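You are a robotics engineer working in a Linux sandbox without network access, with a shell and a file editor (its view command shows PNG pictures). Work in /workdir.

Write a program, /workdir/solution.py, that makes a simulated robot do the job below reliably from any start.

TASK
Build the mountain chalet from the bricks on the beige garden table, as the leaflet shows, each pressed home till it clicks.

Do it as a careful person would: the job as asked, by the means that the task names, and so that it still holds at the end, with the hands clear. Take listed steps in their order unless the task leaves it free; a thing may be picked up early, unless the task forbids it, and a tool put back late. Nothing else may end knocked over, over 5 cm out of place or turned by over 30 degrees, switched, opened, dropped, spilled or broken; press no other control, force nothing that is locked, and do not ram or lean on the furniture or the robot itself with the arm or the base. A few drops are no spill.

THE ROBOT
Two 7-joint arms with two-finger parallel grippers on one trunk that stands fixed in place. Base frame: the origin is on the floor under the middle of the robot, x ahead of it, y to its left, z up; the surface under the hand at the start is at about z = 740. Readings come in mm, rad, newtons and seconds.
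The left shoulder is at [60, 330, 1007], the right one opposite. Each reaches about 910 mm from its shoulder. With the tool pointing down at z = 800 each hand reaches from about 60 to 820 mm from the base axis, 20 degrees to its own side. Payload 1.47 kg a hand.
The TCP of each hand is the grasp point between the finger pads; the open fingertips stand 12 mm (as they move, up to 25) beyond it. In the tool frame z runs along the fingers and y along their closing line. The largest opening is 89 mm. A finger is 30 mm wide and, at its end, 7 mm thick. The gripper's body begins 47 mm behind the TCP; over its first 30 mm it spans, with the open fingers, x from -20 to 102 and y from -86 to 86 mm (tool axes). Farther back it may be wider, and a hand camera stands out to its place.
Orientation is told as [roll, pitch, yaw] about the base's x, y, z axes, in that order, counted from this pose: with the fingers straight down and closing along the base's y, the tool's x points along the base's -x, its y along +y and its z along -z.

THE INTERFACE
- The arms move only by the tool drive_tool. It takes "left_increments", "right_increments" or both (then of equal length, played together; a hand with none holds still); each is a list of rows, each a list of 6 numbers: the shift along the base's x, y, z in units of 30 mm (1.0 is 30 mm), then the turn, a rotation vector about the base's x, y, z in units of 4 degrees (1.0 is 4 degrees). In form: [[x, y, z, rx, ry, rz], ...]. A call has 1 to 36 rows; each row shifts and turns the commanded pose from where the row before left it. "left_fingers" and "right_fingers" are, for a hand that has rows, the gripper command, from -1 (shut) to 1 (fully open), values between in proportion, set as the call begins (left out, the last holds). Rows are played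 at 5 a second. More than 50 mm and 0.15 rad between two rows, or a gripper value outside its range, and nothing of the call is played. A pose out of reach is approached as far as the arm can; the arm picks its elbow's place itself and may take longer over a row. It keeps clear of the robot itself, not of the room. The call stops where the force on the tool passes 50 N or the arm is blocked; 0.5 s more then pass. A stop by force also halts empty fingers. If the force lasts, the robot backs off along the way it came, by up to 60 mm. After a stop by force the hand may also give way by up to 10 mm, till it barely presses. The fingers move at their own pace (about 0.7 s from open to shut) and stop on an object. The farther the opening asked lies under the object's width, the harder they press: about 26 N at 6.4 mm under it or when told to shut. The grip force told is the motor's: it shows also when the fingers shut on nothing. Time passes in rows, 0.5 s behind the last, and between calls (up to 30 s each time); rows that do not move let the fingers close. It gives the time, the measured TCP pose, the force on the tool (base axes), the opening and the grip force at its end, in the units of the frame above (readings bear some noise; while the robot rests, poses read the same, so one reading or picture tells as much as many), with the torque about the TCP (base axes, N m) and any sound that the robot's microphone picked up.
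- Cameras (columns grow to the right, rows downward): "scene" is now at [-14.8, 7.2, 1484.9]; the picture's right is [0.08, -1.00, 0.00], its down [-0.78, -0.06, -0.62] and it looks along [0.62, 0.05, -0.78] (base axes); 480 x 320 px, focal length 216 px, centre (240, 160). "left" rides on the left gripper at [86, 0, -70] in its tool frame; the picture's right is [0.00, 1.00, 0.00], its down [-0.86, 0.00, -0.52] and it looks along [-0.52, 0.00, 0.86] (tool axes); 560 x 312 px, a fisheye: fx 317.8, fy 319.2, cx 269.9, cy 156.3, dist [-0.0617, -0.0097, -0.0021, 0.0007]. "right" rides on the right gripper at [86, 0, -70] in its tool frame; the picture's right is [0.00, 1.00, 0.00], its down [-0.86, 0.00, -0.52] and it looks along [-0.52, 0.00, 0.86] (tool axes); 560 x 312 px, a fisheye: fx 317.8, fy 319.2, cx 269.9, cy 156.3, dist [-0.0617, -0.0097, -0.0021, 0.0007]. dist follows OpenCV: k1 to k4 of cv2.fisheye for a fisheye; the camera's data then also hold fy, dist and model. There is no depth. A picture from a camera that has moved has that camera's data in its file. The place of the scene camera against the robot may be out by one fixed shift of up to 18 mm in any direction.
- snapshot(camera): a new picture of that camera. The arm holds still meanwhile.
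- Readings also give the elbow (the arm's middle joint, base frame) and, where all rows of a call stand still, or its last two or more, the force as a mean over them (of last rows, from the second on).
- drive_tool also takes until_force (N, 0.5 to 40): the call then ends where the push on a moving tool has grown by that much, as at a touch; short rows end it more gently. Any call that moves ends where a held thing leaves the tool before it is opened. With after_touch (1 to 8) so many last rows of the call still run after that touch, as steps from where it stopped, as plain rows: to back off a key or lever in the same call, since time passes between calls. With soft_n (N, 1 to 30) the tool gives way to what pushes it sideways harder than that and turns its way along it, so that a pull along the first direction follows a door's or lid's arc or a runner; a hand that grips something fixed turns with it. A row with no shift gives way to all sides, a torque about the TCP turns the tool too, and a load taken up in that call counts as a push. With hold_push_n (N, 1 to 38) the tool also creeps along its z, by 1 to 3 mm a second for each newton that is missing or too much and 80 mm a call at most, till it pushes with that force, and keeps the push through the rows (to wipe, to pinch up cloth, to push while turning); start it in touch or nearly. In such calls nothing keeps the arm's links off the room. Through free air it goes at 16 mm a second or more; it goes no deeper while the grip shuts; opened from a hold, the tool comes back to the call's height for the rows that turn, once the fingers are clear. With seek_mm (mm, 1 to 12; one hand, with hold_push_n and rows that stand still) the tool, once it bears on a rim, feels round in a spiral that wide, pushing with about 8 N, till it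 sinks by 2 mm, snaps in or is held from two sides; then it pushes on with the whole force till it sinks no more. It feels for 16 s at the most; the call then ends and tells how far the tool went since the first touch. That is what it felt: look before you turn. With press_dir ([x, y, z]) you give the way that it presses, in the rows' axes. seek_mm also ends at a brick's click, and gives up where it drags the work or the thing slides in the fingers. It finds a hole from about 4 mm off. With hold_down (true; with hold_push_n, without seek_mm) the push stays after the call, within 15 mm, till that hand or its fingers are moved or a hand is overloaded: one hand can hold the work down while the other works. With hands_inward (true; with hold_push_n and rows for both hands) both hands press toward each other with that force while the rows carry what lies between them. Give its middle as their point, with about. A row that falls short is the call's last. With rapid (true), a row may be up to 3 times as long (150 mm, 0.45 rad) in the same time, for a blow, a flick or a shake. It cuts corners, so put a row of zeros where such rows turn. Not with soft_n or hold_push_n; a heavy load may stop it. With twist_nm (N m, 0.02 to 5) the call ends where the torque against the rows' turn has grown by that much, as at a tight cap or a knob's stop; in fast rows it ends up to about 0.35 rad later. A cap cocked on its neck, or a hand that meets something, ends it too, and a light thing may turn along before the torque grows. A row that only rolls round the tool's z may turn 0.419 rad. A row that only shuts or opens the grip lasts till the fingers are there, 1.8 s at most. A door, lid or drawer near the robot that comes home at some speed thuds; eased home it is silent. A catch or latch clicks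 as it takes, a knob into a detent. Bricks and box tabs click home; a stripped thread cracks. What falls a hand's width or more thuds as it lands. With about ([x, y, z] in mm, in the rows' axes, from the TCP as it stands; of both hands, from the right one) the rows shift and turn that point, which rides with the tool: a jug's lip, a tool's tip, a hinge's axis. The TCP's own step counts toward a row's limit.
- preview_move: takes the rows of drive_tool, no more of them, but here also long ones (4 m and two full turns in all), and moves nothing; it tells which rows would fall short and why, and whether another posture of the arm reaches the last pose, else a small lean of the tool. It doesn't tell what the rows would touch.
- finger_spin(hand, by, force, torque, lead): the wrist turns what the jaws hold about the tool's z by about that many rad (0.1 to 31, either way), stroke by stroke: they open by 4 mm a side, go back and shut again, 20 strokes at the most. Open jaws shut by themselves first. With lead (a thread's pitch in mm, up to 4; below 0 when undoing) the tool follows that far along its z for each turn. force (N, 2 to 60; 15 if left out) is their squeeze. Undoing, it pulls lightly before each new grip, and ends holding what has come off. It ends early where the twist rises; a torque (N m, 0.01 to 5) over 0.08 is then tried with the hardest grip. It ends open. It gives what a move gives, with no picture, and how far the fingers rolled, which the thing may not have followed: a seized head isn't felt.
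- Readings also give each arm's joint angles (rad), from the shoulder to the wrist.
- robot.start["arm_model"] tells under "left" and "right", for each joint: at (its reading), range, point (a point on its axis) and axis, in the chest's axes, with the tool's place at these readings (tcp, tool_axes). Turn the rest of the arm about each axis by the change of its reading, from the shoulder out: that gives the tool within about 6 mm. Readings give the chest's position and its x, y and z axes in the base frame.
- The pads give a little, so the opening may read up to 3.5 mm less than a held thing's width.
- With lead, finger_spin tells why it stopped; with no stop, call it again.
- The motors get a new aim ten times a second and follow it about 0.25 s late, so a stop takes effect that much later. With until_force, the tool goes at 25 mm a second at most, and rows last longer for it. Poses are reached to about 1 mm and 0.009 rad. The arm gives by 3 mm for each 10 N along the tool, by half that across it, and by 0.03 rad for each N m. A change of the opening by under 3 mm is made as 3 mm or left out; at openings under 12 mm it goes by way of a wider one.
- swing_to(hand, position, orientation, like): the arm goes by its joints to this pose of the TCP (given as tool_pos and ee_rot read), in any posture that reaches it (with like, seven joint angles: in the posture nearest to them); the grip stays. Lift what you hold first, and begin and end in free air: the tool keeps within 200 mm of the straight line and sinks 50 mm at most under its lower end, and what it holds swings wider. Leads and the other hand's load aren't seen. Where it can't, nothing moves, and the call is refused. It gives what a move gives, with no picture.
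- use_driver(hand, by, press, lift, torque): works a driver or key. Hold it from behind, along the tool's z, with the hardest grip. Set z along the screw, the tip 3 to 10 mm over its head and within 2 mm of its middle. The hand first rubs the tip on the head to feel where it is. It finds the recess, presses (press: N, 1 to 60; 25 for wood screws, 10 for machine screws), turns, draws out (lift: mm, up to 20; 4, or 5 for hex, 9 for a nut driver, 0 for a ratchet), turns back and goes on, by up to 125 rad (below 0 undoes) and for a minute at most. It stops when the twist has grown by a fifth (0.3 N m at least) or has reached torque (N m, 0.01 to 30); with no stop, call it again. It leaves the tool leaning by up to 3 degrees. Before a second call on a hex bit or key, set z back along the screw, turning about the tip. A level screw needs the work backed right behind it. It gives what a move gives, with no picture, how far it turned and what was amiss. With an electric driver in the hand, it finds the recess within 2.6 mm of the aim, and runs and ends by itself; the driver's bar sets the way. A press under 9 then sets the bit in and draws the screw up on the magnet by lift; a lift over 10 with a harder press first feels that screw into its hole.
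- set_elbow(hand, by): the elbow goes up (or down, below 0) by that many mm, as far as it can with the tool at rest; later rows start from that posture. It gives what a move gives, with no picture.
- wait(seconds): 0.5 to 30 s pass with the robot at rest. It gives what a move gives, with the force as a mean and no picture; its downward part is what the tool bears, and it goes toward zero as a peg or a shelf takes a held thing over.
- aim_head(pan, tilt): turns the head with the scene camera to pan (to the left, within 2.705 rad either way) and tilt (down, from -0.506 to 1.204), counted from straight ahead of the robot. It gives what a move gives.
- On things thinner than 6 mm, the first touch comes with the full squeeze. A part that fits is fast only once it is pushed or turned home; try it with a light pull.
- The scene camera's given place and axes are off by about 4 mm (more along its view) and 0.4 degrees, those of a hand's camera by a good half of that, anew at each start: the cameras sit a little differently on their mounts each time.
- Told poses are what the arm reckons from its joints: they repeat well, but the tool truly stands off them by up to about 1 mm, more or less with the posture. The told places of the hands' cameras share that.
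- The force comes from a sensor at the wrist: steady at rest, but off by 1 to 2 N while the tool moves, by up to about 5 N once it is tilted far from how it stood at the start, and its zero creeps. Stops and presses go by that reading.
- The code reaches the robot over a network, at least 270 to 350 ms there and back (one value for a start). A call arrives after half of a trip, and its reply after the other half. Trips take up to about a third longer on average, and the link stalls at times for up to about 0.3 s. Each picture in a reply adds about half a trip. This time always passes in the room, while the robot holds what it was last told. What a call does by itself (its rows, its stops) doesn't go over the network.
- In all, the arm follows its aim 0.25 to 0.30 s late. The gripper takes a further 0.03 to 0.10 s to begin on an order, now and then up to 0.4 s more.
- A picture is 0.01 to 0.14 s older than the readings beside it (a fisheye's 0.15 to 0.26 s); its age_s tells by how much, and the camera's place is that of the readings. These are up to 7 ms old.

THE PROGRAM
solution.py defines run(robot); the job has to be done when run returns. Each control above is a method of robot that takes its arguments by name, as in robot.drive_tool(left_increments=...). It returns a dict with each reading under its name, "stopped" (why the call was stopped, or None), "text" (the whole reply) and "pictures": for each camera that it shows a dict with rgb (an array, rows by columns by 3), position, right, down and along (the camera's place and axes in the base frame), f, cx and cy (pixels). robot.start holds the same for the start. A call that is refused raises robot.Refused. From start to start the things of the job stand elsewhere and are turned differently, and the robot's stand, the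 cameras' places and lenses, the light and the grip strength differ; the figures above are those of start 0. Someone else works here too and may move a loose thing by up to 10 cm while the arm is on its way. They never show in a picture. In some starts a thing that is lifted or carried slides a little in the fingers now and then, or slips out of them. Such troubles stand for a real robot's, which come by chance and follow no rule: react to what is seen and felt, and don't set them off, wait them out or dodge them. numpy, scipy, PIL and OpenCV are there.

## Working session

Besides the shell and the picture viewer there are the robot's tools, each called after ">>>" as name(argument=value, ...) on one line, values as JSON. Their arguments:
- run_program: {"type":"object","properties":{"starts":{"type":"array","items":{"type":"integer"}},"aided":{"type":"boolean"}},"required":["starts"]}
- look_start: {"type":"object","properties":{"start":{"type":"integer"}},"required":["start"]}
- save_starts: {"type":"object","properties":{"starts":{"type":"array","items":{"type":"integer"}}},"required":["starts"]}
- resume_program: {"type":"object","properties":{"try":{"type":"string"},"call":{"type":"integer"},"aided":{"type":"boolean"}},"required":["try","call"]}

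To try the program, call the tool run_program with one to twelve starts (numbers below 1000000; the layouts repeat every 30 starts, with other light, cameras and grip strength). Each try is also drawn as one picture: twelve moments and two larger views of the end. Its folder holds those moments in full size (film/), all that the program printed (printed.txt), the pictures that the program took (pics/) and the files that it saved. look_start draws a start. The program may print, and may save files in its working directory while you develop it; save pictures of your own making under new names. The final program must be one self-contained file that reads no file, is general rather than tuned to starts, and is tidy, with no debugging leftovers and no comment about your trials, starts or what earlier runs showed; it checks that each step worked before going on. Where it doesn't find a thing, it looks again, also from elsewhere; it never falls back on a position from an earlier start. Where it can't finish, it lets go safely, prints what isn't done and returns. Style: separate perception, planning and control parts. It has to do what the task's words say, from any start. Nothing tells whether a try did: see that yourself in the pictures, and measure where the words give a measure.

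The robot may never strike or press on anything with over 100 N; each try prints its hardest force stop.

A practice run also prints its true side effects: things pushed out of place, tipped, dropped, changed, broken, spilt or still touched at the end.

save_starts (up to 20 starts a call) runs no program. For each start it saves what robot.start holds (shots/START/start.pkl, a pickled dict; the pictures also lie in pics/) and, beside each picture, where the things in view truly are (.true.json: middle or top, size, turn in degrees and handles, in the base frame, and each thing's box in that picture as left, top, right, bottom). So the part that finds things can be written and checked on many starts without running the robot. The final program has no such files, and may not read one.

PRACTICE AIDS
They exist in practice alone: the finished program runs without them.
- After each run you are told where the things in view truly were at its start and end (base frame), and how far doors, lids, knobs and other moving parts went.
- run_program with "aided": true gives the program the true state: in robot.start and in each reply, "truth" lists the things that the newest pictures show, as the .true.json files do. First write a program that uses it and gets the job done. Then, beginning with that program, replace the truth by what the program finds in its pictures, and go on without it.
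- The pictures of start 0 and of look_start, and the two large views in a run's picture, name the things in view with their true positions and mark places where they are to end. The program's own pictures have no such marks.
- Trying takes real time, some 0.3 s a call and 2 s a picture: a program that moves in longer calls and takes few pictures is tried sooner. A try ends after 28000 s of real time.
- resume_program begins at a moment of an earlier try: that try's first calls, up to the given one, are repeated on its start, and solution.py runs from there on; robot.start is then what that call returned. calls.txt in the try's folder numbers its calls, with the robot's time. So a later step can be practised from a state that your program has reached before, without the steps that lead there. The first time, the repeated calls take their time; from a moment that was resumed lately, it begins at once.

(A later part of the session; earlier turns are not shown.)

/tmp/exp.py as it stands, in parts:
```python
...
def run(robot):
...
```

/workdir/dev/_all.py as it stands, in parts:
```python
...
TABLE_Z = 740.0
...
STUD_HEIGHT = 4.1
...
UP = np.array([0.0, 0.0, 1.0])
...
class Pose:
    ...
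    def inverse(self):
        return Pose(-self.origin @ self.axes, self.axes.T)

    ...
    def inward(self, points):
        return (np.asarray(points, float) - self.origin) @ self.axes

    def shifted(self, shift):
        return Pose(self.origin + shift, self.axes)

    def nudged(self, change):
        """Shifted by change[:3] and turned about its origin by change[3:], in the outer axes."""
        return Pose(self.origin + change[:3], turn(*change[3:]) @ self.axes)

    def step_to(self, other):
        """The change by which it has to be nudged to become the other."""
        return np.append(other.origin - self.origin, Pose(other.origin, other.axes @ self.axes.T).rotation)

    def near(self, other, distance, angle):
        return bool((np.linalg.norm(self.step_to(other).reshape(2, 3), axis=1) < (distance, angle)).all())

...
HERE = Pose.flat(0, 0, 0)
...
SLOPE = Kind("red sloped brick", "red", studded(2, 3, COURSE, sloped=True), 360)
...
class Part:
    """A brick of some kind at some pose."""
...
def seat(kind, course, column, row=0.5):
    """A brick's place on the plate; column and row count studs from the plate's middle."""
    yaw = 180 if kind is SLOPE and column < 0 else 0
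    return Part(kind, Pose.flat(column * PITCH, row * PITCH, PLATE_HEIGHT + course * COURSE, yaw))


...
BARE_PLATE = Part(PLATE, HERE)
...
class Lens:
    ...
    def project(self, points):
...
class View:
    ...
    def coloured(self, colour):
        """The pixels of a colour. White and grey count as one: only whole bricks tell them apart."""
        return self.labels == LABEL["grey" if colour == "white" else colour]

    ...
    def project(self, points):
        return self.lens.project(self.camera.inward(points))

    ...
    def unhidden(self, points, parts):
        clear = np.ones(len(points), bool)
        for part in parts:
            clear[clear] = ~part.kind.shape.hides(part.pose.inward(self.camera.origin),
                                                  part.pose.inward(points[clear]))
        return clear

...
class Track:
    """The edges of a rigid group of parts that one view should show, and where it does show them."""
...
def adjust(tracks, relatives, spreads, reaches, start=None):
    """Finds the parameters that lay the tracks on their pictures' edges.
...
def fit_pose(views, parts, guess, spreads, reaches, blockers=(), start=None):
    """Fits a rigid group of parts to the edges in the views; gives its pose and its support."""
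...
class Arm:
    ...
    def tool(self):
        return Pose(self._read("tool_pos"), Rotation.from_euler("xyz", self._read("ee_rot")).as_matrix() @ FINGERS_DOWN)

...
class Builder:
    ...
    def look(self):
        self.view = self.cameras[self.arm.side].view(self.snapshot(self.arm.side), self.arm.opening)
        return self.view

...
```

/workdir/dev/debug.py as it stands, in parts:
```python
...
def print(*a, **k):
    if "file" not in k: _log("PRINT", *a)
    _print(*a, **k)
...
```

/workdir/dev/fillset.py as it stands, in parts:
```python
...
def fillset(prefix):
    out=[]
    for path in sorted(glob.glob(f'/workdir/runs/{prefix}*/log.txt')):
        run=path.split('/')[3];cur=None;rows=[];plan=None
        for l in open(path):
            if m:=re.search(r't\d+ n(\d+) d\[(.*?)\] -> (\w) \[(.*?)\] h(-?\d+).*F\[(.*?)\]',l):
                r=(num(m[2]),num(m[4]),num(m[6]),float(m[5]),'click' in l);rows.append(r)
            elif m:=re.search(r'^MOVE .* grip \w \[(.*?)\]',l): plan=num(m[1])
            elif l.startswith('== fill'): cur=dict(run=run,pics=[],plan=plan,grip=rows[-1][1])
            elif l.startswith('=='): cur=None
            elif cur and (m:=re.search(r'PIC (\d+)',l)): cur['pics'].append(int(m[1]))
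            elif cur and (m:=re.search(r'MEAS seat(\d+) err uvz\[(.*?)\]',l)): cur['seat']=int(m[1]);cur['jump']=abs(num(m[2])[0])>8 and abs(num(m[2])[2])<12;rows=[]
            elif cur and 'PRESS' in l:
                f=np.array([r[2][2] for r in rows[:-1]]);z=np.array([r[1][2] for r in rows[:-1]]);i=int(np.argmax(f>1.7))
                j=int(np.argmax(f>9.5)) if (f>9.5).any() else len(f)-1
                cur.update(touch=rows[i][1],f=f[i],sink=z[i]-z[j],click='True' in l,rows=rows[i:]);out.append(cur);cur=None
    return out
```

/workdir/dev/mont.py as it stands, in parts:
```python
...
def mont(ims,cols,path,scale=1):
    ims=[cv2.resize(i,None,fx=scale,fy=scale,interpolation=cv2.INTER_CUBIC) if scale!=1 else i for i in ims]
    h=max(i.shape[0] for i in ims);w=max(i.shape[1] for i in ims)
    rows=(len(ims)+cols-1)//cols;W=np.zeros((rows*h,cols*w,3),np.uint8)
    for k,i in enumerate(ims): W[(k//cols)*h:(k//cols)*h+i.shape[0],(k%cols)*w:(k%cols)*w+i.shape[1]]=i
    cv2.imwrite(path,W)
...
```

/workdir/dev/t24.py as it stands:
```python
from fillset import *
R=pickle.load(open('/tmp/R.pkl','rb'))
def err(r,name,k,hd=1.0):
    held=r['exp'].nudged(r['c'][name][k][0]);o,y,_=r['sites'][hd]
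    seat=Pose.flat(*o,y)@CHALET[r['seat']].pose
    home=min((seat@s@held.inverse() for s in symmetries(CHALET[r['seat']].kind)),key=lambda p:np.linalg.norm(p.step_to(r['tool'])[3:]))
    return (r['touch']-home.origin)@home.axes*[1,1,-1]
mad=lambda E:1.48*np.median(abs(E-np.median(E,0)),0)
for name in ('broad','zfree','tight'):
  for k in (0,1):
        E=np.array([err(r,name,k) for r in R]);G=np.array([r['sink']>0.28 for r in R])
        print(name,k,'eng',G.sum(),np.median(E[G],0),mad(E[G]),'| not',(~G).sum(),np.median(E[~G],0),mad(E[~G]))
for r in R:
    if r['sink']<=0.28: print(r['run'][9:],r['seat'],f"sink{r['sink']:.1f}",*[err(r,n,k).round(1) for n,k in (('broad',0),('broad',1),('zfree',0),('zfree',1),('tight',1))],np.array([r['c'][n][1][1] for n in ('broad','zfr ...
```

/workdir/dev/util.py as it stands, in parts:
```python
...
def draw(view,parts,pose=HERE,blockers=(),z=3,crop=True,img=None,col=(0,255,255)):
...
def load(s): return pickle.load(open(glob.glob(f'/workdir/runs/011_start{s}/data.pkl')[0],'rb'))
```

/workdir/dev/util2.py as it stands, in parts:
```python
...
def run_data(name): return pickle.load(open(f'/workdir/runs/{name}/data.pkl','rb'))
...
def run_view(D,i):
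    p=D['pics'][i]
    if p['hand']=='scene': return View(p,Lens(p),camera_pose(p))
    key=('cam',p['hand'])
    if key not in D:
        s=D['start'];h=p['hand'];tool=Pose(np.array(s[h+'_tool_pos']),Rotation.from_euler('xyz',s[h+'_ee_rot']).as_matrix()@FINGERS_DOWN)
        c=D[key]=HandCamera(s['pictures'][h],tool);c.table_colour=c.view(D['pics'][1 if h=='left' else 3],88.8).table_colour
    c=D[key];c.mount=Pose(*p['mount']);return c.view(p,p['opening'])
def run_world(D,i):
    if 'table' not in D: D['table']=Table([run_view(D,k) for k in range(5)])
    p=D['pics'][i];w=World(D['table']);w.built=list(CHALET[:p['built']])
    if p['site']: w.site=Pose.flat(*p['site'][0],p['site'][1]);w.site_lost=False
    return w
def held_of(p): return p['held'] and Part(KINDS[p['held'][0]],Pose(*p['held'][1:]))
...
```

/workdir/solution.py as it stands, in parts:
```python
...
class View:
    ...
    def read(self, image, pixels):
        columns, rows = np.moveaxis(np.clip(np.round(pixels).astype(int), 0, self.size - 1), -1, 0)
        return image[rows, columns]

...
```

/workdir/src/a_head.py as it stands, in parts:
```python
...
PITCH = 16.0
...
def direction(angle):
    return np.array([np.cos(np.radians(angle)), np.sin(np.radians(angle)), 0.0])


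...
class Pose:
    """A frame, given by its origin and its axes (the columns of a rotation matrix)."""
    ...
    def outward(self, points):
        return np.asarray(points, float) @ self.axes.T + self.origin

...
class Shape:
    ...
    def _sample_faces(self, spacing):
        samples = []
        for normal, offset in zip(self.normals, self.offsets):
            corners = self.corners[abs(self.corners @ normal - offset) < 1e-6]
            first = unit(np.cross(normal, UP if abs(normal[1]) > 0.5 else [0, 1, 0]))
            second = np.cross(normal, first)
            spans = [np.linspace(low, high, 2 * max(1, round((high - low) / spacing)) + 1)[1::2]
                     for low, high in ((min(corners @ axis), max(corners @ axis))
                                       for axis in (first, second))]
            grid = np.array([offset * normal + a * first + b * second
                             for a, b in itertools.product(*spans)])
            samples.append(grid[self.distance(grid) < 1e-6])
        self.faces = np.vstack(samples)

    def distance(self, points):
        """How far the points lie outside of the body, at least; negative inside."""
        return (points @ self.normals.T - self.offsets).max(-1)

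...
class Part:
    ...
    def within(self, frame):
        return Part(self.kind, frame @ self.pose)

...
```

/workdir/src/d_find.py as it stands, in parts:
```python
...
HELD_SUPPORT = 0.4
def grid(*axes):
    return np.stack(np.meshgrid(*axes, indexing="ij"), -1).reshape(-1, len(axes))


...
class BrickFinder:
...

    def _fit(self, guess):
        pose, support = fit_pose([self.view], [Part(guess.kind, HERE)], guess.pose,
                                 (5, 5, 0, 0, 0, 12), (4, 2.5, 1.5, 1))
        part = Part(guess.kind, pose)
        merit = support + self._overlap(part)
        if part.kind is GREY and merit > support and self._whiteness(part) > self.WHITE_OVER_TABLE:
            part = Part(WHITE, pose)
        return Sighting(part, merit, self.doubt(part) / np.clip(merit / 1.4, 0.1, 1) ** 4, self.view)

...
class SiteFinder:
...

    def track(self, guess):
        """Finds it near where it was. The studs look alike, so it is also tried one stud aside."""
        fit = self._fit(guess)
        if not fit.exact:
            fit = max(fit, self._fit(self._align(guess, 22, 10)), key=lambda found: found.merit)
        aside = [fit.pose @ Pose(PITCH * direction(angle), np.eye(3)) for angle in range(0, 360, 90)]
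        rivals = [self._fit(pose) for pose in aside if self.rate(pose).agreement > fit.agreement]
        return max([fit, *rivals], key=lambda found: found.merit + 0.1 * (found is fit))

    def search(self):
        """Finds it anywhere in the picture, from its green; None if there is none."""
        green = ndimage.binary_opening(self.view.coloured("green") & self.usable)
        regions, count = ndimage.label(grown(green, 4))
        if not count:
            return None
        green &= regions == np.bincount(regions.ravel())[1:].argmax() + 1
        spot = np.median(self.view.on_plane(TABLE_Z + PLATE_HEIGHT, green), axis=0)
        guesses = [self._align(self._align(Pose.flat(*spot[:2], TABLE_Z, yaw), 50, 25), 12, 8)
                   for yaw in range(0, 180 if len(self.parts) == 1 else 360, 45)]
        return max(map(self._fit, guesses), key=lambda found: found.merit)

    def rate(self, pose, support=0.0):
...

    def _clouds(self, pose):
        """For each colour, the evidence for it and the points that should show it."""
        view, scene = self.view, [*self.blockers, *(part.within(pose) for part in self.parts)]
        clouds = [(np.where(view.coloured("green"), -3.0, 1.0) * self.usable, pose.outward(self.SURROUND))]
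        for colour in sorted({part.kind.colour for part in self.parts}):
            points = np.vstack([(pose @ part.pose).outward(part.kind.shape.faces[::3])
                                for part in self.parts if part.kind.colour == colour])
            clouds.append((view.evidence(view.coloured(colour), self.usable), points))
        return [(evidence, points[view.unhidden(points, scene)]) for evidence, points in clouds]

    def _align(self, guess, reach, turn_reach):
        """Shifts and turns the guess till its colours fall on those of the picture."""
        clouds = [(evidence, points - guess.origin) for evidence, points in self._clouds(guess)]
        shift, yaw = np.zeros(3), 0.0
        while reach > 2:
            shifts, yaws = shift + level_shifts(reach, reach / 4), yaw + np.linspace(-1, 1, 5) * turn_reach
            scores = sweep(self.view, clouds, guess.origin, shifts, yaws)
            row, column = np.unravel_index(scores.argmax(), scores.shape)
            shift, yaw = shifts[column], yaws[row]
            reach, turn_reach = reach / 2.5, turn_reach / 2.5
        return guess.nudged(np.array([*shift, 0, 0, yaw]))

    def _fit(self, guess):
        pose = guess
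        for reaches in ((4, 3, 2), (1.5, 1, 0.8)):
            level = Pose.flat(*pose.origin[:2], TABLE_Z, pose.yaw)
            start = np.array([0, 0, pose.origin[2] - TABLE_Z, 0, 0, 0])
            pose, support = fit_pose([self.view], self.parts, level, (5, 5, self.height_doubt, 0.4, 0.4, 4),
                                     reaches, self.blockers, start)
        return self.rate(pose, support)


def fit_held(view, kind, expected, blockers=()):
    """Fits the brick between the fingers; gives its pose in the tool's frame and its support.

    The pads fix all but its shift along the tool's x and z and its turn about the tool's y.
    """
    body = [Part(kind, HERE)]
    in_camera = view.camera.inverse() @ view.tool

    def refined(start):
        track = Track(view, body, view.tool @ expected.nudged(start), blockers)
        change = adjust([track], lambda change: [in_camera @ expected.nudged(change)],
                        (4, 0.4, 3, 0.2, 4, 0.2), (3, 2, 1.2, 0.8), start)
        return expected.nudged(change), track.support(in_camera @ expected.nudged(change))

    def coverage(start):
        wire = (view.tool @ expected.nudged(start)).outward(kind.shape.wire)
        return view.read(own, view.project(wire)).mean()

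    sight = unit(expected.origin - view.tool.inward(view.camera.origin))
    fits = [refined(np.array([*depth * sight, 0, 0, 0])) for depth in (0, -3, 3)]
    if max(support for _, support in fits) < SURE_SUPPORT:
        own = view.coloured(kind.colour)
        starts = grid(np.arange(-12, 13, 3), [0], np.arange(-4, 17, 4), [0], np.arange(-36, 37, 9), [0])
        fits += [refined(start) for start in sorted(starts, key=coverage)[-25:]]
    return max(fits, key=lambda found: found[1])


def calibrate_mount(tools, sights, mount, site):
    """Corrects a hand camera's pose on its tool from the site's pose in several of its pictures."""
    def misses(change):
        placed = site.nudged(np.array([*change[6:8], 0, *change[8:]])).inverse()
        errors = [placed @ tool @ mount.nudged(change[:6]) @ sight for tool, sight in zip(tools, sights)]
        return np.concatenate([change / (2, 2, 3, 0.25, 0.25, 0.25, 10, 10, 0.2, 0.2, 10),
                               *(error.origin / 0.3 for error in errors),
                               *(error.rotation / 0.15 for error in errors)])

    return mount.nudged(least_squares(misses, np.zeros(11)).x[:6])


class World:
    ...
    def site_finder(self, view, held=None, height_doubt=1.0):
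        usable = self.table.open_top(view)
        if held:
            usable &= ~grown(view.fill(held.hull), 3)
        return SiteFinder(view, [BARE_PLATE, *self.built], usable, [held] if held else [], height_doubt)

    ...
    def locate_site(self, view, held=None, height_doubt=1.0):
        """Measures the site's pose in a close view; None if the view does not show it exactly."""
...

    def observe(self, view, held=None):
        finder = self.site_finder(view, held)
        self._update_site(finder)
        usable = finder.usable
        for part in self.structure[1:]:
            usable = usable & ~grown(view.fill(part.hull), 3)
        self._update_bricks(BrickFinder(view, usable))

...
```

>>> run_program(starts=[0])

```text
start 0: the program crashed; ended at 9 s after 4 calls; force stops 0; side effects: none; picture: runs/014_start0/film.png
truly, at the start (base frame, mm): green base plate middle [604.0, -111.0, 745.0], turned 97.0 degrees; grey two-by-three brick middle [581.0, 401.0, 752.0], turned 31.0 degrees; brown two-by-three brick middle [450.0, 43.0, 752.0], turned -89.0 degrees; grey two-by-three brick middle [525.0, 155.0, 752.0], turned 139.0 degrees; white two-by-three brick middle [555.0, 476.0, 752.0], turned -164.0 degrees; blue two-by-three brick middle [451.0, -311.0, 752.0], turned 43.0 degrees; white two-by-three brick middle [676.0, 196.0, 752.0], turned -126.0 degrees; brown two-by-three brick middle [692.0, 304.0, 752.0], turned 30.0 degrees; brown two-by-three brick middle [441.0, -239.0, 752.0], turned 164.0 degrees; red two-by-three sloped brick middle [725.0, -265.0, 752.0], turned 173.0 degrees; red two-by-three sloped brick middle [628.0, 330.0, 752.0], turned -166.0 degrees; yellow two-by-three brick middle [456.0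, -146.0, 752.0], turned 154.0 degrees; red two-by-three sloped brick middle [472.0, 289.0, 752.0], turned -69.0 degrees; red two-by-three sloped brick middle [809.0, 322.0, 752.0], turned -143.0 degrees; red two-by-three sloped brick middle [544.0, 51.0, 752.0], turned 79.0 degrees; red two-by-three sloped brick middle [633.0, 109.0, 752.0], turned 158.0 degrees
truly, at the end (base frame, mm): green base plate middle [604.0, -111.0, 745.0], turned 97.0 degrees; grey two-by-three brick middle [581.0, 401.0, 752.0], turned 31.0 degrees; brown two-by-three brick middle [450.0, 43.0, 752.0], turned -89.0 degrees; grey two-by-three brick middle [525.0, 155.0, 752.0], turned 139.0 degrees; white two-by-three brick middle [555.0, 476.0, 752.0], turned -164.0 degrees; blue two-by-three brick middle [451.0, -311.0, 752.0], turned 43.0 degrees; white two-by-three brick middle [676.0, 196.0, 752.0], turned -126.0 degrees; brown two-by-three brick middle [692.0, 304.0, 752.0], turned 30.0 degrees; brown two-by-three brick middle [441.0, -239.0, 752.0], turned 164.0 degrees; red two-by-three sloped brick middle [725.0, -265.0, 752.0], turned 173.0 degrees; red two-by-three sloped brick middle [628.0, 330.0, 752.0], turned -166.0 degrees; yellow two-by-three brick middle [456.0, -146.0, 752.0], turned 154.0 degrees; red two-by-three sloped brick middle [472.0, 289.0, 752.0], turned -69.0 degrees; red two-by-three sloped brick middle [809.0, 322.0, 752.0], turned -143.0 degrees; red two-by-three sloped brick middle [544.0, 51.0, 752.0], turned 79.0 degrees; red two-by-three sloped brick middle [633.0, 109.0, 752.0], turned 158.0 degrees
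Traceback (most recent call last):
  File "solution.py", line 1479, in run
    rd(robot.snapshot(camera='right'),'snap')
    ~~^^^^^^^^^^^^^^^^^^^^^^^^^^^^^^^^^^^^^^^
  File "solution.py", line 1470, in rd
    t=np.array(R['right_tool_pos']);o=[tag,R['t'],t,np.array(R['right_ee_rot'])]
               ~^^^^^^^^^^^^^^^^^^
KeyError: 'right_tool_pos'
```

```bash
cd /workdir && python - <<'E'
s=open('/tmp/exp.py').read()
s=s.replace("t=np.array(R['right_tool_pos']);o=[tag,R['t'],t,np.array(R['right_ee_rot'])]","o=[tag,R.get('t'),np.array(arm.reading['right_tool_pos']),np.array(arm.reading['right_ee_rot'])]")
open('/tmp/exp.py','w').write(s)
E
cat src/[a-f]_*.py /tmp/exp.py > solution.py
```

```text
(no output)
```

>>> run_program(starts=[0])

```text
start 0: the program ran to its end; ended at 50 s after 31 calls; force stops 0; side effects: none; picture: runs/015_start0/film.png
truly, at the start (base frame, mm): green base plate middle [604.0, -111.0, 745.0], turned 97.0 degrees; grey two-by-three brick middle [581.0, 401.0, 752.0], turned 31.0 degrees; brown two-by-three brick middle [450.0, 43.0, 752.0], turned -89.0 degrees; grey two-by-three brick middle [525.0, 155.0, 752.0], turned 139.0 degrees; white two-by-three brick middle [555.0, 476.0, 752.0], turned -164.0 degrees; blue two-by-three brick middle [451.0, -311.0, 752.0], turned 43.0 degrees; white two-by-three brick middle [676.0, 196.0, 752.0], turned -126.0 degrees; brown two-by-three brick middle [692.0, 304.0, 752.0], turned 30.0 degrees; brown two-by-three brick middle [441.0, -239.0, 752.0], turned 164.0 degrees; red two-by-three sloped brick middle [725.0, -265.0, 752.0], turned 173.0 degrees; red two-by-three sloped brick middle [628.0, 330.0, 752.0], turned -166.0 degrees; yellow two-by-three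 brick middle [456.0, -146.0, 752.0], turned 154.0 degrees; red two-by-three sloped brick middle [472.0, 289.0, 752.0], turned -69.0 degrees; red two-by-three sloped brick middle [809.0, 322.0, 752.0], turned -143.0 degrees; red two-by-three sloped brick middle [544.0, 51.0, 752.0], turned 79.0 degrees; red two-by-three sloped brick middle [633.0, 109.0, 752.0], turned 158.0 degrees
truly, at the end (base frame, mm): green base plate middle [604.0, -111.0, 745.0], turned 97.0 degrees; grey two-by-three brick middle [581.0, 401.0, 752.0], turned 31.0 degrees; brown two-by-three brick middle [450.0, 43.0, 752.0], turned -89.0 degrees; grey two-by-three brick middle [525.0, 155.0, 752.0], turned 139.0 degrees; white two-by-three brick middle [555.0, 476.0, 752.0], turned -164.0 degrees; blue two-by-three brick middle [451.0, -311.0, 752.0], turned 43.0 degrees; white two-by-three brick middle [676.0, 196.0, 752.0], turned -126.0 degrees; brown two-by-three brick middle [692.0, 304.0, 752.0], turned 30.0 degrees; brown two-by-three brick middle [441.0, -239.0, 752.0], turned 164.0 degrees; red two-by-three sloped brick middle [725.0, -265.0, 752.0], turned 173.0 degrees; red two-by-three sloped brick middle [628.0, 330.0, 752.0], turned -166.0 degrees; yellow two-by-three brick middle [456.0, -146.0, 752.0], turned 154.0 degrees; red two-by-three sloped brick middle [472.0, 289.0, 752.0], turned -69.0 degrees; red two-by-three sloped brick middle [809.0, 322.0, 752.0], turned -143.0 degrees; red two-by-three sloped brick middle [544.0, 51.0, 752.0], turned 79.0 degrees; red two-by-three sloped brick middle [633.0, 109.0, 752.0], turned 158.0 degrees
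```

```bash
cd /workdir && cat runs/015_start0/log.txt
```

```text
drive 8.6 [-0.37 -0.2   0.  ] [0.  3.  3.4]
snap None [-0.37 -0.2   0.  ] [0.  3.  3.4] [-0.54 -0.89  0.1 ] [2.3  2.31 2.83]
wait 11.0 [-0.37 -0.2   0.  ] [0.  3.  3.4]
drive 13.0 [ 0.24 -0.79 -0.1 ] [-2.  -4.  -3.6]
snap None [ 0.24 -0.79 -0.1 ] [-2.  -4.  -3.6] [ 0.02 -1.12  0.12] [ 1.28 -4.85 -2.98]
wait 15.4 [ 0.24 -0.69  0.1 ] [ 0.  -4.  -3.6]
snap None [ 0.24 -0.69  0.1 ] [ 0.  -4.  -3.6] [ 0.13 -1.12  0.12] [ 1.28 -4.85 -2.91]
drive 18.0 [-0.07  0.76  0.6 ] [ 0.  -4.  -3.6]
snap None [-0.07  0.76  0.6 ] [ 0.  -4.  -3.6] [-0.14  0.03  0.69] [ 1.43 -4.5  -2.64]
wait 20.4 [0.03 0.76 0.5 ] [ 0.  -4.  -3.6]
drive 22.5 [-0.17  0.24 -0.6 ] [-2.   0.   2.4]
snap None [-0.17  0.24 -0.6 ] [-2.   0.   2.4] [-0.42 -0.41 -0.21] [0.98 0.15 2.43]
wait 24.9 [-0.07  0.24 -0.4 ] [-2.   0.   2.4]
snap None [-0.07  0.24 -0.4 ] [-2.   0.   2.4] [-0.41 -0.41 -0.22] [1.   0.18 2.53]
drive 32.7 [-0.4  -0.07  0.1 ] [-2.    2.   -0.33]
snap None [-0.4  -0.07  0.1 ] [-2.    2.   -0.33] [-0.71 -0.13  0.43] [0.42 1.95 0.41]
wait 35.1 [-0.3   0.03  0.1 ] [-2.    2.   -0.33]
drive 37.2 [ 0.88  0.27 -0.3 ] [ 0.    2.   -0.33]
snap None [ 0.88  0.27 -0.3 ] [ 0.    2.   -0.33] [ 0.23 -0.01 -0.19] [0.61 2.2  0.73]
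wait 39.5 [ 0.88  0.27 -0.2 ] [-2.    2.   -0.33]
snap None [ 0.88  0.27 -0.2 ] [-2.    2.   -0.33] [ 0.34 -0.01 -0.09] [0.4  2.22 0.72]
drive 42.1 [-0.28 -0.23  0.1 ] [ 7.    0.   -0.33]
snap None [-0.28 -0.23  0.1 ] [ 7.    0.   -0.33] [-0.76 -0.62  0.22] [8.13 0.91 0.65]
wait 44.5 [-0.38 -0.23  0.  ] [ 7.    0.   -0.33]
drive 46.6 [-0.02 -0.22 -0.1 ] [ 0.   -7.    1.67]
snap None [-0.02 -0.22 -0.1 ] [ 0.   -7.    1.67] [-0.45 -0.28 -0.09] [ 0.5  -7.06  1.59]
wait 49.0 [-0.12 -0.22 -0.1 ] [ 0.   -7.    1.67]
snap None [-0.12 -0.22 -0.1 ] [ 0.   -7.    1.67] [-0.35 -0.18 -0.09] [ 0.48 -7.1   1.64]
```

```bash
cd /workdir/dev && sed -i "s|cur\['pics'\].append(int(m\[1\]))|cur['pics'].append(int(m[1]));cur['at']=rows[-1][1]|" fillset.py && python t23.py && sed -i "s|return (r\['touch'\]-home.origin)|return (r['touch']-r['at']+r['tool'].origin-home.origin)|" t24.py && python t24.py
```

```text
94
broad 0 eng 73 [0.09 0.03 3.38] [0.43 0.42 0.43] | not 21 [0.06 0.12 4.06] [0.56 0.19 0.78]
broad 1 eng 73 [ 0.12 -0.02  3.41] [0.32 0.45 0.45] | not 21 [0.   0.11 3.88] [0.48 0.27 0.74]
zfree 0 eng 73 [0.06 0.03 3.39] [0.51 0.42 0.43] | not 21 [0.24 0.12 4.32] [0.56 0.21 0.54]
zfree 1 eng 73 [0.09 0.02 3.44] [0.41 0.43 0.44] | not 21 [0.22 0.11 4.38] [0.47 0.27 0.55]
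tight 0 eng 73 [0.07 0.04 3.4 ] [0.59 0.4  0.41] | not 21 [0.24 0.12 4.45] [0.71 0.3  0.83]
tight 1 eng 73 [0.13 0.02 3.42] [0.62 0.44 0.43] | not 21 [0.29 0.1  4.46] [0.74 0.27 0.82]
61 2 sink0.0 [0.2 0.1 4. ] [-0.3  0.   3.5] [0.2 0.1 4.1] [-0.2  0.1  3.6] [-0.2  0.1  3.7] [0.78 0.78 0.78]
61 9 sink0.2 [-0.4  0.1  3.2] [-0.4  0.1  3.2] [0.5 0.1 4.2] [0.4 0.1 4.1] [0.8 0.1 4.5] [0.71 0.69 0.69]
62 1 sink0.1 [-0.5  0.1  4. ] [-0.5  0.1  4.1] [-0.6  0.1  4. ] [-0.5  0.1  4.2] [-0.7  0.1  3.9] [0.91 0.91 0.91]
63 0 sink0.0 [-0.   0.   4.4] [0.2 0.  4.6] [0.  0.  4.4] [0.1 0.  4.6] [-0.1  0.   4.4] [0.82 0.82 0.83]
63 8 sink0.0 [ 0.4 -0.3  5.2] [ 0.5 -0.3  5.2] [ 0.2 -0.2  5.1] [ 0.4 -0.3  5.2] [ 0.4 -0.3  5.2] [0.64 0.61 0.61]
64 1 sink0.2 [-0.4  0.   2.7] [-0.3  0.   2.7] [-0.5  0.   2.6] [-0.3  0.   2.8] [-0.2  0.   2.8] [0.77 0.76 0.76]
64 6 sink0.0 [ 0.4 -0.1  4.6] [ 0.3 -0.1  4.4] [ 0.4 -0.2  4.7] [ 0.1 -0.1  4.4] [ 0.4 -0.1  4.7] [0.71 0.7  0.7 ]
64 8 sink0.0 [1.  0.  4.6] [-0.   0.   3.6] [0.8 0.  4.4] [0.8 0.  4.4] [ 1.1 -0.   4.7] [0.76 0.7  0.71]
66 0 sink0.1 [-0.2  0.1  2.8] [0.1 0.1 3.2] [-0.1  0.1  2.8] [0.1 0.1 3.1] [0.  0.1 3. ] [0.86 0.86 0.86]
66 5 sink0.1 [0.1 0.7 4.4] [0.1 0.7 4.4] [-0.2  0.7  4.3] [-0.   0.7  4.4] [-0.2  0.7  4.2] [0.76 0.76 0.76]
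66 13 sink0.1 [-0.4 -0.4  4.2] [-0.7 -0.4  3.9] [-0.3 -0.4  4.3] [-0.3 -0.4  4.3] [-0.2 -0.4  4.5] [0.7  0.73 0.73]
66 14 sink0.0 [1.  0.6 5.1] [-0.1  0.6  4.3] [1.2 0.6 5.3] [1.  0.6 5.2] [1.1 0.6 5.3] [0.75 0.68 0.68]
66 14 sink0.1 [ 0.9 -0.3  5.1] [-0.5 -0.3  3.9] [ 1.  -0.3  5.1] [ 0.5 -0.3  4.7] [ 1.1 -0.3  5.3] [0.73 0.65 0.64]
67 2 sink-0.1 [0.4 0.5 4.4] [0.3 0.5 4.3] [0.4 0.5 4.4] [0.3 0.5 4.3] [0.4 0.5 4.4] [0.76 0.76 0.75]
67 12 sink0.1 [1.2 0.3 5. ] [1.1 0.2 4.8] [1.1 0.3 4.9] [1.1 0.3 5. ] [0.8 0.2 4.8] [0.67 0.66 0.68]
68 5 sink0.2 [-0.1 -0.1  3.1] [-0.3 -0.1  2.6] [ 0.  -0.1  3.1] [-0.4 -0.1  2.6] [-0.2 -0.1  2.8] [0.78 0.78 0.78]
68 12 sink-0.1 [-0.8  0.6  3.7] [-0.7  0.5  3.9] [0.4 0.6 4.9] [0.2 0.5 4.8] [0.2 0.5 4.7] [0.69 0.68 0.68]
68 14 sink0.1 [0.2 0.2 3.9] [0.  0.3 4. ] [1.  0.3 4.7] [1.  0.3 4.8] [1.3 0.3 5.2] [0.73 0.69 0.68]
69 0 sink0.0 [-0.1  0.2  4.1] [0.3 0.2 4.5] [0.  0.2 4.2] [0.3 0.2 4.5] [0.3 0.2 4.5] [0.84 0.84 0.84]
0 4 sink0.2 [-0.   0.2  3.7] [0.  0.2 3.7] [-0.1  0.2  3.7] [0.  0.2 3.7] [-0.7  0.2  3.1] [0.85 0.85 0.84]
0 5 sink0.2 [0.8 0.3 3. ] [0.8 0.4 3. ] [0.8 0.3 3. ] [0.8 0.4 2.9] [1.3 0.4 3.5] [0.78 0.78 0.75]
```

```bash
cd /workdir/dev && cat > t26.py <<'E'
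from fillset import *
R=pickle.load(open('/tmp/R.pkl','rb'));ims=[]
for r in R:
    if (r['run'][9:],r['seat']) in (('64',8),('66',14),('67',12)) and len(ims)<6:
        D=run_data(r['run']);v=run_view(D,r['pics'][-1]);w=run_world(D,r['pics'][-1])
        for n in ('zfree','broad'):
            ch=r['c'][n][1][0];print(r['run'],r['seat'],n,ch,r['c'][n][1][1])
            ims.append(draw(v,[Part(SLOPE,HERE)],v.tool@r['exp'].nudged(ch),w.structure,z=3))
mont(ims,2,'/workdir/v/m.png',1)
E
python t26.py
```

```text
013_start64 8 zfree [-0.62 -0.02  0.29 -0.01 -0.01 -0.  ] 0.698269491999836
013_start64 8 broad [ 0.93 -0.02  1.   -0.01  3.9   0.  ] 0.759399032002203
013_start66 14 zfree [-1.43 -0.19  0.25 -0.03 -0.01  0.  ] 0.6981542449307534
013_start66 14 broad [ 0.26 -0.18  0.96 -0.03  4.13  0.  ] 0.7355666159086104
013_start66 14 zfree [-0.68 -0.28  0.05 -0.02 -0.   -0.01] 0.684807082531258
013_start66 14 broad [ 0.92 -0.25  0.95 -0.01  4.35 -0.01] 0.7541012388886542
```

View /workdir/v/m.png

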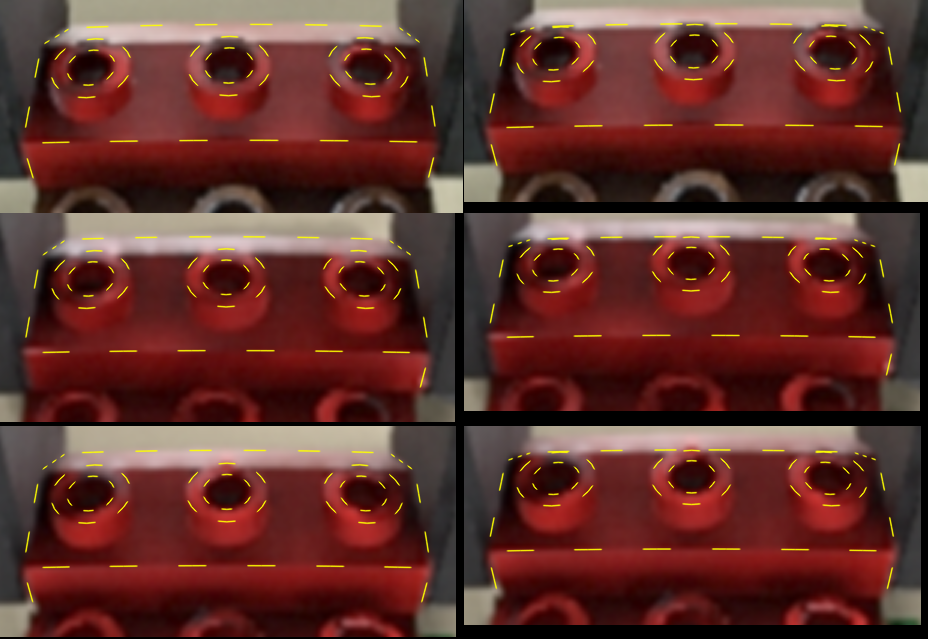

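```bash
cd /workdir
python - <<'E'
import re
s=open('src/a_head.py').read()
s=s.replace("""            samples.append(grid[self.distance(grid) < 1e-6])
        self.faces = np.vstack(samples)
""","""            samples.append(grid[self.distance(grid) < 1e-6])
        self.faces = np.vstack(samples)
        self.on_wall = np.repeat(abs(self.normals[:, 2]) < 0.1, [len(face) for face in samples])
""")
open('src/a_head.py','w').write(s)
s=open('src/d_find.py').read()
old=s[s.index("    def _clouds(self, pose):"):s.index("    def _align(self, guess")]
new='''    def _clouds(self, pose):
        """For each colour, the evidence for it and the points that should show it.

        The glossy walls of the bricks may mirror the plate, so green does not speak against them.
        """
        view, scene = self.view, [*self.blockers, *(part.within(pose) for part in self.parts)]
        green = view.coloured("green")
        clouds = [(np.where(green, -3.0, 1.0), pose.outward(self.SURROUND))]
        for colour, wall in itertools.product(sorted({part.kind.colour for part in self.parts}), (False, True)):
            points = [(pose @ part.pose).outward(part.kind.shape.faces[part.kind.shape.on_wall == wall][::3])
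                      for part in self.parts if part.kind.colour == colour]
            evidence = np.where(view.coloured(colour) | green & wall, 1.0, np.minimum(-view.bareness - green, -0.4))
            clouds.append((evidence, np.vstack(points)))
        return [(evidence * self.usable, points[view.unhidden(points, scene)]) for evidence, points in clouds]

'''
s=s.replace(old,new)
open('src/d_find.py','w').write(s)
E
cd dev && cat > t27.py <<'E'
from fillset import *
from multiprocessing import Pool
# margin of the right site pose over its one-stud rivals
GOOD={'012_start0':99,'013_start61':9,'013_start62':1,'013_start63':1,'013_start64':8,'013_start65':1,'013_start66':1,'013_start67':12,'013_start68':16,'013_start69':0,'013_start70':1,'013_start84':1,'013_start89':1}
def job(run):
    D=run_data(run);out=[]
    F=[f for f in fillset(run) if f['seat']<=GOOD[run]]
    for f in F:
        idx=list(f['pics'][:2])+([f['pics'][-1]+1] if f['click'] and f['seat']<GOOD[run] else [])
        for i in idx:
            p=D['pics'][i];v=run_view(D,i);w=run_world(D,i);h=held_of(p)
            if len(w.built)>GOOD[run]: continue
            fd=w.site_finder(v,h and h.within(v.tool));r=fd._fit(w.site)
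            riv=[fd._fit(r.pose@Pose(PITCH*direction(a),np.eye(3))) for a in range(0,360,90)]
            b=max(riv,key=lambda q:q.merit)
            out.append((run,i,len(w.built),bool(h),r.support,r.agreement,b.support,b.agreement,r.merit-b.merit))
    return out
if __name__=='__main__':
    O=sum(Pool(4).map(job,list(GOOD)),[]);A=np.array([o[4:] for o in O]);print(len(O),np.percentile(A,[0,2,10,50],axis=0))
    for o in sorted(O,key=lambda o:o[-1])[:12]: print(o[:4],np.array(o[4:]))
    for o in sorted(O,key=lambda o:o[5])[:5]: print('lowagr',o[:4],np.array(o[4:]))
E
nproc; time python t27.py
```

```text
2
227 [[ 0.2  -0.    0.2   0.21 -0.75]
 [ 0.68  0.77  0.35  0.32  0.12]
 [ 0.74  0.85  0.49  0.46  0.4 ]
 [ 0.83  0.94  0.65  0.68  0.66]]
('013_start66', 15, 0, True) [ 0.24  0.24  0.2   0.63 -0.75]
('013_start68', 55, 9, True) [ 0.2  -0.    0.22  0.21 -0.45]
('012_start0', 21, 1, True) [0.89 0.82 0.75 0.87 0.04]
('013_start61', 21, 1, True) [0.9  0.87 0.77 0.87 0.12]
('013_start64', 20, 1, True) [0.88 0.87 0.74 0.88 0.12]
('013_start67', 21, 1, True) [0.88 0.89 0.75 0.88 0.13]
('012_start0', 56, 9, True) [0.86 0.87 0.77 0.84 0.15]
('013_start62', 19, 1, True) [0.86 0.89 0.75 0.86 0.18]
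('013_start84', 22, 1, True) [0.86 0.96 0.75 0.9  0.23]
('013_start68', 23, 1, True) [0.83 0.9  0.72 0.83 0.25]
('013_start66', 20, 1, True) [0.87 0.98 0.74 0.92 0.26]
('013_start65', 19, 1, True) [0.85 0.97 0.75 0.89 0.27]
lowagr ('013_start68', 55, 9, True) [ 0.2  -0.    0.22  0.21 -0.45]
lowagr ('013_start66', 15, 0, True) [ 0.24  0.24  0.2   0.63 -0.75]
lowagr ('013_start68', 48, 7, True) [0.84 0.72 0.52 0.55 0.66]
lowagr ('012_start0', 48, 7, True) [0.84 0.76 0.57 0.55 0.68]
lowagr ('013_start67', 48, 7, True) [0.86 0.77 0.59 0.52 0.78]
real	1m4.481s
user	1m34.440s
sys	0m2.323s
```

```bash
cd /workdir && python - <<'E'
s=open('src/d_find.py').read()
old=s[s.index("    def track(self, guess):"):s.index("    def search(self):")]
new='''    def track(self, guess):
        """Finds it near where it was. The studs look alike, so it is also tried one stud aside."""
        fit = self.fit(guess)
        unmoved = fit.exact and fit.pose.near(guess, 5, 2)
        if not fit.exact:
            fit = max(fit, self.fit(self._align(guess, 22, 10)), key=lambda found: found.merit)
        aside = [fit.pose @ Pose(PITCH * direction(angle), np.eye(3)) for angle in range(0, 360, 90)]
        rivals = [self.fit(pose) for pose in aside if self.rate(pose).agreement > fit.agreement - 0.1]
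        return max([fit, *rivals], key=lambda found: found.merit + 0.3 * (unmoved and found is fit))

'''
s=s.replace(old,new)
s=s.replace("return max(map(self._fit, guesses), key=lambda found: found.merit)","return max(map(self.fit, guesses), key=lambda found: found.merit)")
s=s.replace("""    def _fit(self, guess):
        pose = guess
        for reaches""","""    def fit(self, guess, tilt_doubt=0.4):
        pose = guess
        for reaches""")
s=s.replace("""            start = np.array([0, 0, pose.origin[2] - TABLE_Z, 0, 0, 0])
            pose, support = fit_pose([self.view], self.parts, level, (5, 5, self.height_doubt, 0.4, 0.4, 4),
                                     reaches, self.blockers, start)""","""            spreads = (5, 5, self.height_doubt, tilt_doubt, tilt_doubt, 4)
            pose, support = fit_pose([self.view], self.parts, level, spreads, reaches, self.blockers, level.step_to(pose))""")
old=s[s.index("def fit_held("):s.index("def calibrate_mount")]
new='''def fit_held(view, kind, expected, blockers=()):
    """Fits the brick between the fingers; gives its pose in the tool's frame and its support.

    The pads fix all but its shift along the tool's x and z and its turn about the tool's y. One
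    picture tells a small turn badly from a shift, so a turn has to fit clearly better to count.
    """
    body = [Part(kind, HERE)]
    in_camera = view.camera.inverse() @ view.tool
    own = view.coloured(kind.colour)

    def refined(start, turn_doubt):
        track = Track(view, body, view.tool @ expected.nudged(start), blockers)
        change = adjust([track], lambda change: [in_camera @ expected.nudged(change)],
                        (4, 0.4, 3, 0.2, turn_doubt, 0.2), (3, 2, 1.2, 0.8), start)
        return expected.nudged(change), track.support(in_camera @ expected.nudged(change))

    def coverage(start):
        return view.read(own, view.project((view.tool @ expected.nudged(start)).outward(kind.shape.wire))).mean()

    def best(turns, count, turn_doubt):
        starts = grid(np.arange(-12, 13, 3), [0], np.arange(-9, 16, 3), [0], turns, [0])
        starts = sorted(starts, key=lambda start: coverage(start) - 0.004 * np.linalg.norm(start))[-count:]
        return max((refined(start, turn_doubt) for start in [np.zeros(6), *starts]), key=lambda found: found[1])

    unturned = best([0], 10, 0.15)
    if unturned[1] > 0.72:
        return unturned
    turned = best(np.arange(-36, 37, 6), 25, 5.0)
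    return turned if turned[1] > unturned[1] + 0.12 else unturned


'''
s=s.replace(old,new)
s=s.replace('''    def observe(self, view, held=None):''','''    def site_hangs(self, view, held, rise):
        """Whether the site has come along with the brick in the hand, which has just risen so far."""
        finder = self.site_finder(view, held, height_doubt=4.0)
        fits = [finder.fit(self.site.shifted(height * UP), tilt_doubt=2.0) for height in (0, rise)]
        site = max(fits, key=lambda found: found.merit).pose
        return site.outward(self.site.inward(held.pose.origin))[2] - held.pose.origin[2] > rise / 2

    def standoff(self, view, seat):
        """How far above its place the brick stands that was set on a seat; None if it is not there."""
        site = self.locate_site(view, seat.within(self.site))
        if not site:
            return None
        place, others = site @ seat.pose, [part.within(site) for part in (BARE_PLATE, *self.built)]
        fits = [fit_pose([view], [Part(seat.kind, HERE)], place, (0.2, 0.2, 4, 0.3, 0.3, 0.1), (2, 1.2, 0.8), others,
                         np.array([0, 0, height, 0, 0, 0])) for height in (0, STUD_HEIGHT)]
        pose, support = max(fits, key=lambda found: found[1])
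        self.dbg = support
        return pose.origin[2] - place.origin[2] if support > HELD_SUPPORT else None

    def observe(self, view, held=None):''')
open('src/d_find.py','w').write(s)
E
cd dev && sed -i 's/fd\._fit/fd.fit/g' t27.py && sed -i 's/)\._fit(/).fit(/' t23.py && cat > t28.py <<'E'
from fillset import *
from multiprocessing import Pool
def job(run):
    D=run_data(run);out=[]
    for i,p in enumerate(D['pics']):
        if i and p['built']>D['pics'][i-1]['built']:
            v=run_view(D,i);w=run_world(D,i);seat=w.built.pop();w.dbg=0
            g=w.standoff(v,seat);out.append((run[9:],i,p['built']-1,-99 if g is None else round(g,1),round(w.dbg,2)))
    return out
if __name__=='__main__':
    for o in Pool(2).map(job,[r.split('/')[-1] for r in sorted(glob.glob('/workdir/runs/01[23]_*'))]):
        if o: print(o[0][0],' '.join(f's{a[2]}:{a[3]}/{a[4]}' for a in o))
E
time python t28.py
```

```text
0 s0:0.4/0.87 s1:0.0/0.86 s2:0.0/0.87 s3:0.0/0.89 s4:0.0/0.87 s5:0.3/0.86 s6:0.2/0.85 s7:0.4/0.78 s8:0.0/0.84 s9:0.1/0.83 s10:-0.2/0.87 s11:-0.3/0.74 s12:-0.1/0.73 s13:-0.4/0.73 s14:0.0/0.77 s15:-0.1/0.76
61 s0:0.2/0.89 s1:0.1/0.91 s2:0.0/0.9 s3:0.6/0.9 s4:0.3/0.89 s5:0.0/0.89 s6:0.2/0.85 s7:0.2/0.84 s8:0.1/0.88
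62 s0:0.2/0.88
63 s0:-0.0/0.85 s1:-0.1/0.55 s2:-0.0/0.86 s3:0.4/0.85 s4:-0.0/0.78 s5:-0.2/0.76 s6:-0.1/0.77 s7:0.0/0.77
64 s0:0.0/0.84 s1:0.2/0.83 s2:0.0/0.85 s3:0.0/0.82 s4:0.3/0.82 s5:0.0/0.88 s6:0.0/0.78 s7:-0.1/0.72
65 s0:0.0/0.87
66 s0:0.2/0.86 s1:0.3/0.53 s2:0.2/0.8 s3:0.2/0.9 s4:0.2/0.88 s5:3.9/0.73 s6:0.4/0.86 s7:0.3/0.78 s8:0.2/0.85 s9:-0.4/0.74 s10:0.1/0.83 s11:0.4/0.76 s12:-0.5/0.74 s13:-0.3/0.76 s14:5.6/0.43
67 s0:0.1/0.85 s1:0.1/0.89 s2:0.1/0.86 s3:0.2/0.86 s4:0.2/0.89 s5:0.4/0.91 s6:0.3/0.8 s7:0.4/0.77 s8:0.2/0.85 s9:0.1/0.83 s10:0.0/0.88 s11:-0.2/0.83
68 s0:0.1/0.86 s1:0.1/0.84 s2:0.4/0.84 s3:-0.0/0.82 s4:-0.2/0.83 s5:0.1/0.8 s6:0.2/0.82 s7:0.2/0.76 s8:0.1/0.84 s9:0.5/0.82 s10:0.0/0.84 s11:-0.3/0.69 s12:0.3/0.66 s13:-0.2/0.7 s14:-0.4/0.67 s15:-0.1/0.78
70 s0:0.4/0.89
84 s0:0.3/0.88
89 s0:0.1/0.87 s1:0.5/0.55
real	0m15.666s
user	0m21.922s
sys	0m1.032s
```

```bash
cd /workdir && for f in runs/013*/log.txt; do grep -B3 'out of reach' $f | grep -E 'route|^    t' | tail -n +1 | sed -E 's/ +/ /g; s/F\[[^]]*\]//; s/\[ /[/g' | awk -v n=${f:14:2} '/route/{r=$0;next}{l=$0; if(r!=""){print n, r, "=>", substr(l,index(l,"->"),140); r=""}}' | cut -c1-230 | head -3; done; grep -n -B3 -A8 'PIC 55 ' runs/013_start68/log.txt | sed -E 's/ +/ /g' | cut -c1-170
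```

```text
63  route r [626.2 -271.6 788.7] h-144 tw31 ln0 st494 n3 0.1s => -> r [629.3 -270.3 805.1] h-144 tw30 ln1 st494  op47.7 q[-5, 31, 12, -25] 
64  route l [536.7 -133.1 788.7] h63 tw-73 ln0 st589 n3 0.1s => -> l [539.1 -134.4 802.4] h63 tw-73 ln1 st590  op47.5 q[31, 51, 20, -65] 
484-== fill
485- route l [553.3 -82.1 847.5] h-8 tw-148 ln0 st574 n3 0.0s
486- t535 n53 d[-116.8 -345.6 76.3] -> l [552.8 -84.2 846.8] h-8 tw-148 ln0 st574 F[ 0.4 0.1 -0.9] op47.6 q[2, 60, 63, -122] 
487: PIC 55 left TRUE red sloped brick [551.0, -86.0, 828.0] y-8.0 tilt0;
488- held d[-0.85 0.45 -0.13 0.03 0.26 0.03] sup0.67 0.0s
489- track [498. -87.8 739.7] y-14.3 tilt0.05 sup0.19 agr0.25 shown0.54 moved[-1.76 -5.12 -0.28 -6.32] 0.2s
490- search [ 521.3 -103.9 739.5] y-96.3 sup0.75 agr0.67 shown0.86 1.3s
491- MEAS seat9 err uvz[-70.61 21.57 31.93] rot[-0.18 0.27 88.36]
492- route l [ 523.3 -155.5 846.9] h-96 tw130 ln0 st601 n3 0.1s
493- t547 n42 d[-29.5 -71.3 0.1] -> l [ 522.2 -155.4 846.9] h-96 tw130 ln0 st600 F[ 0.2 0. -0.4] op47.6 q[34, 49, 21, 138] 
494- PIC 56 left TRUE red sloped brick [522.0, -155.0, 828.0] y-96.0 tilt0;
495- held d[-0.51 -0.05 0.3 -0.03 -0.36 0.01] sup0.63 0.0s
```

```bash
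cd /workdir && sed -n 462,484p runs/013_start68/log.txt | grep -vE '^    t' | sed -E 's/ +/ /g' | cut -c1-200; cd dev; python util2.py 013_start68 53,54,55 3 0.7
```

```text
 PRESS click=True z-lowest [-0.24 0.05 1.58]
 PIC 53 right TRUE red sloped brick [534.0, -58.0, 797.0] y84.0 tilt1;
 track [ 520.5 -104.7 740.2] y-96.0 tilt0.02 sup0.84 agr0.95 shown0.59 moved[-0.11 -0.58 0.25 -0.09] 0.1s
 AFTER held-minus-seat in tool xyz [-0.35 0.17 0.4 ] rot[ 0.44 -0.07 -0.11]
MOVE red sloped brick [669.5 265.3 740. ] y-45.8 grip l [670.6 264.2 770.7] h-46 tw140 ln0 st538 op62 slop0.0 -> seat 9 l [ 523.3 -154.7 815.5] h-96 tw130 ln0 st597 0.0s
 route r [ 300. -480. 1000.] h-85 tw127 ln0 st317 n3 0.0s
 route l [670.6 264.2 850.7] h-46 tw140 ln0 st546 n3 0.0s
 PIC 54 left
 search [499.7 -82.7 740.1] y-8.0 sup0.23 agr0.72 shown0.39 1.1s
 observe 1.4s n7 lostFalse new: ['red[770, 326] m1.60 d240', 'red[670, 265] m1.77 d198', 'small[778, 187] m1.57 d319']
MOVE red sloped brick [669.5 264.7 740. ] y-45.8 grip l [670.6 263.6 770.7] h-46 tw140 ln0 st538 op62 slop0.0 -> seat 9 l [549.9 -81.6 815.5] h-8 tw-148 ln0 st567 0.0s
== pick
 route l [670.6 263.6 802.7] h-46 tw140 ln0 st540 n3 0.0s
== fill
```

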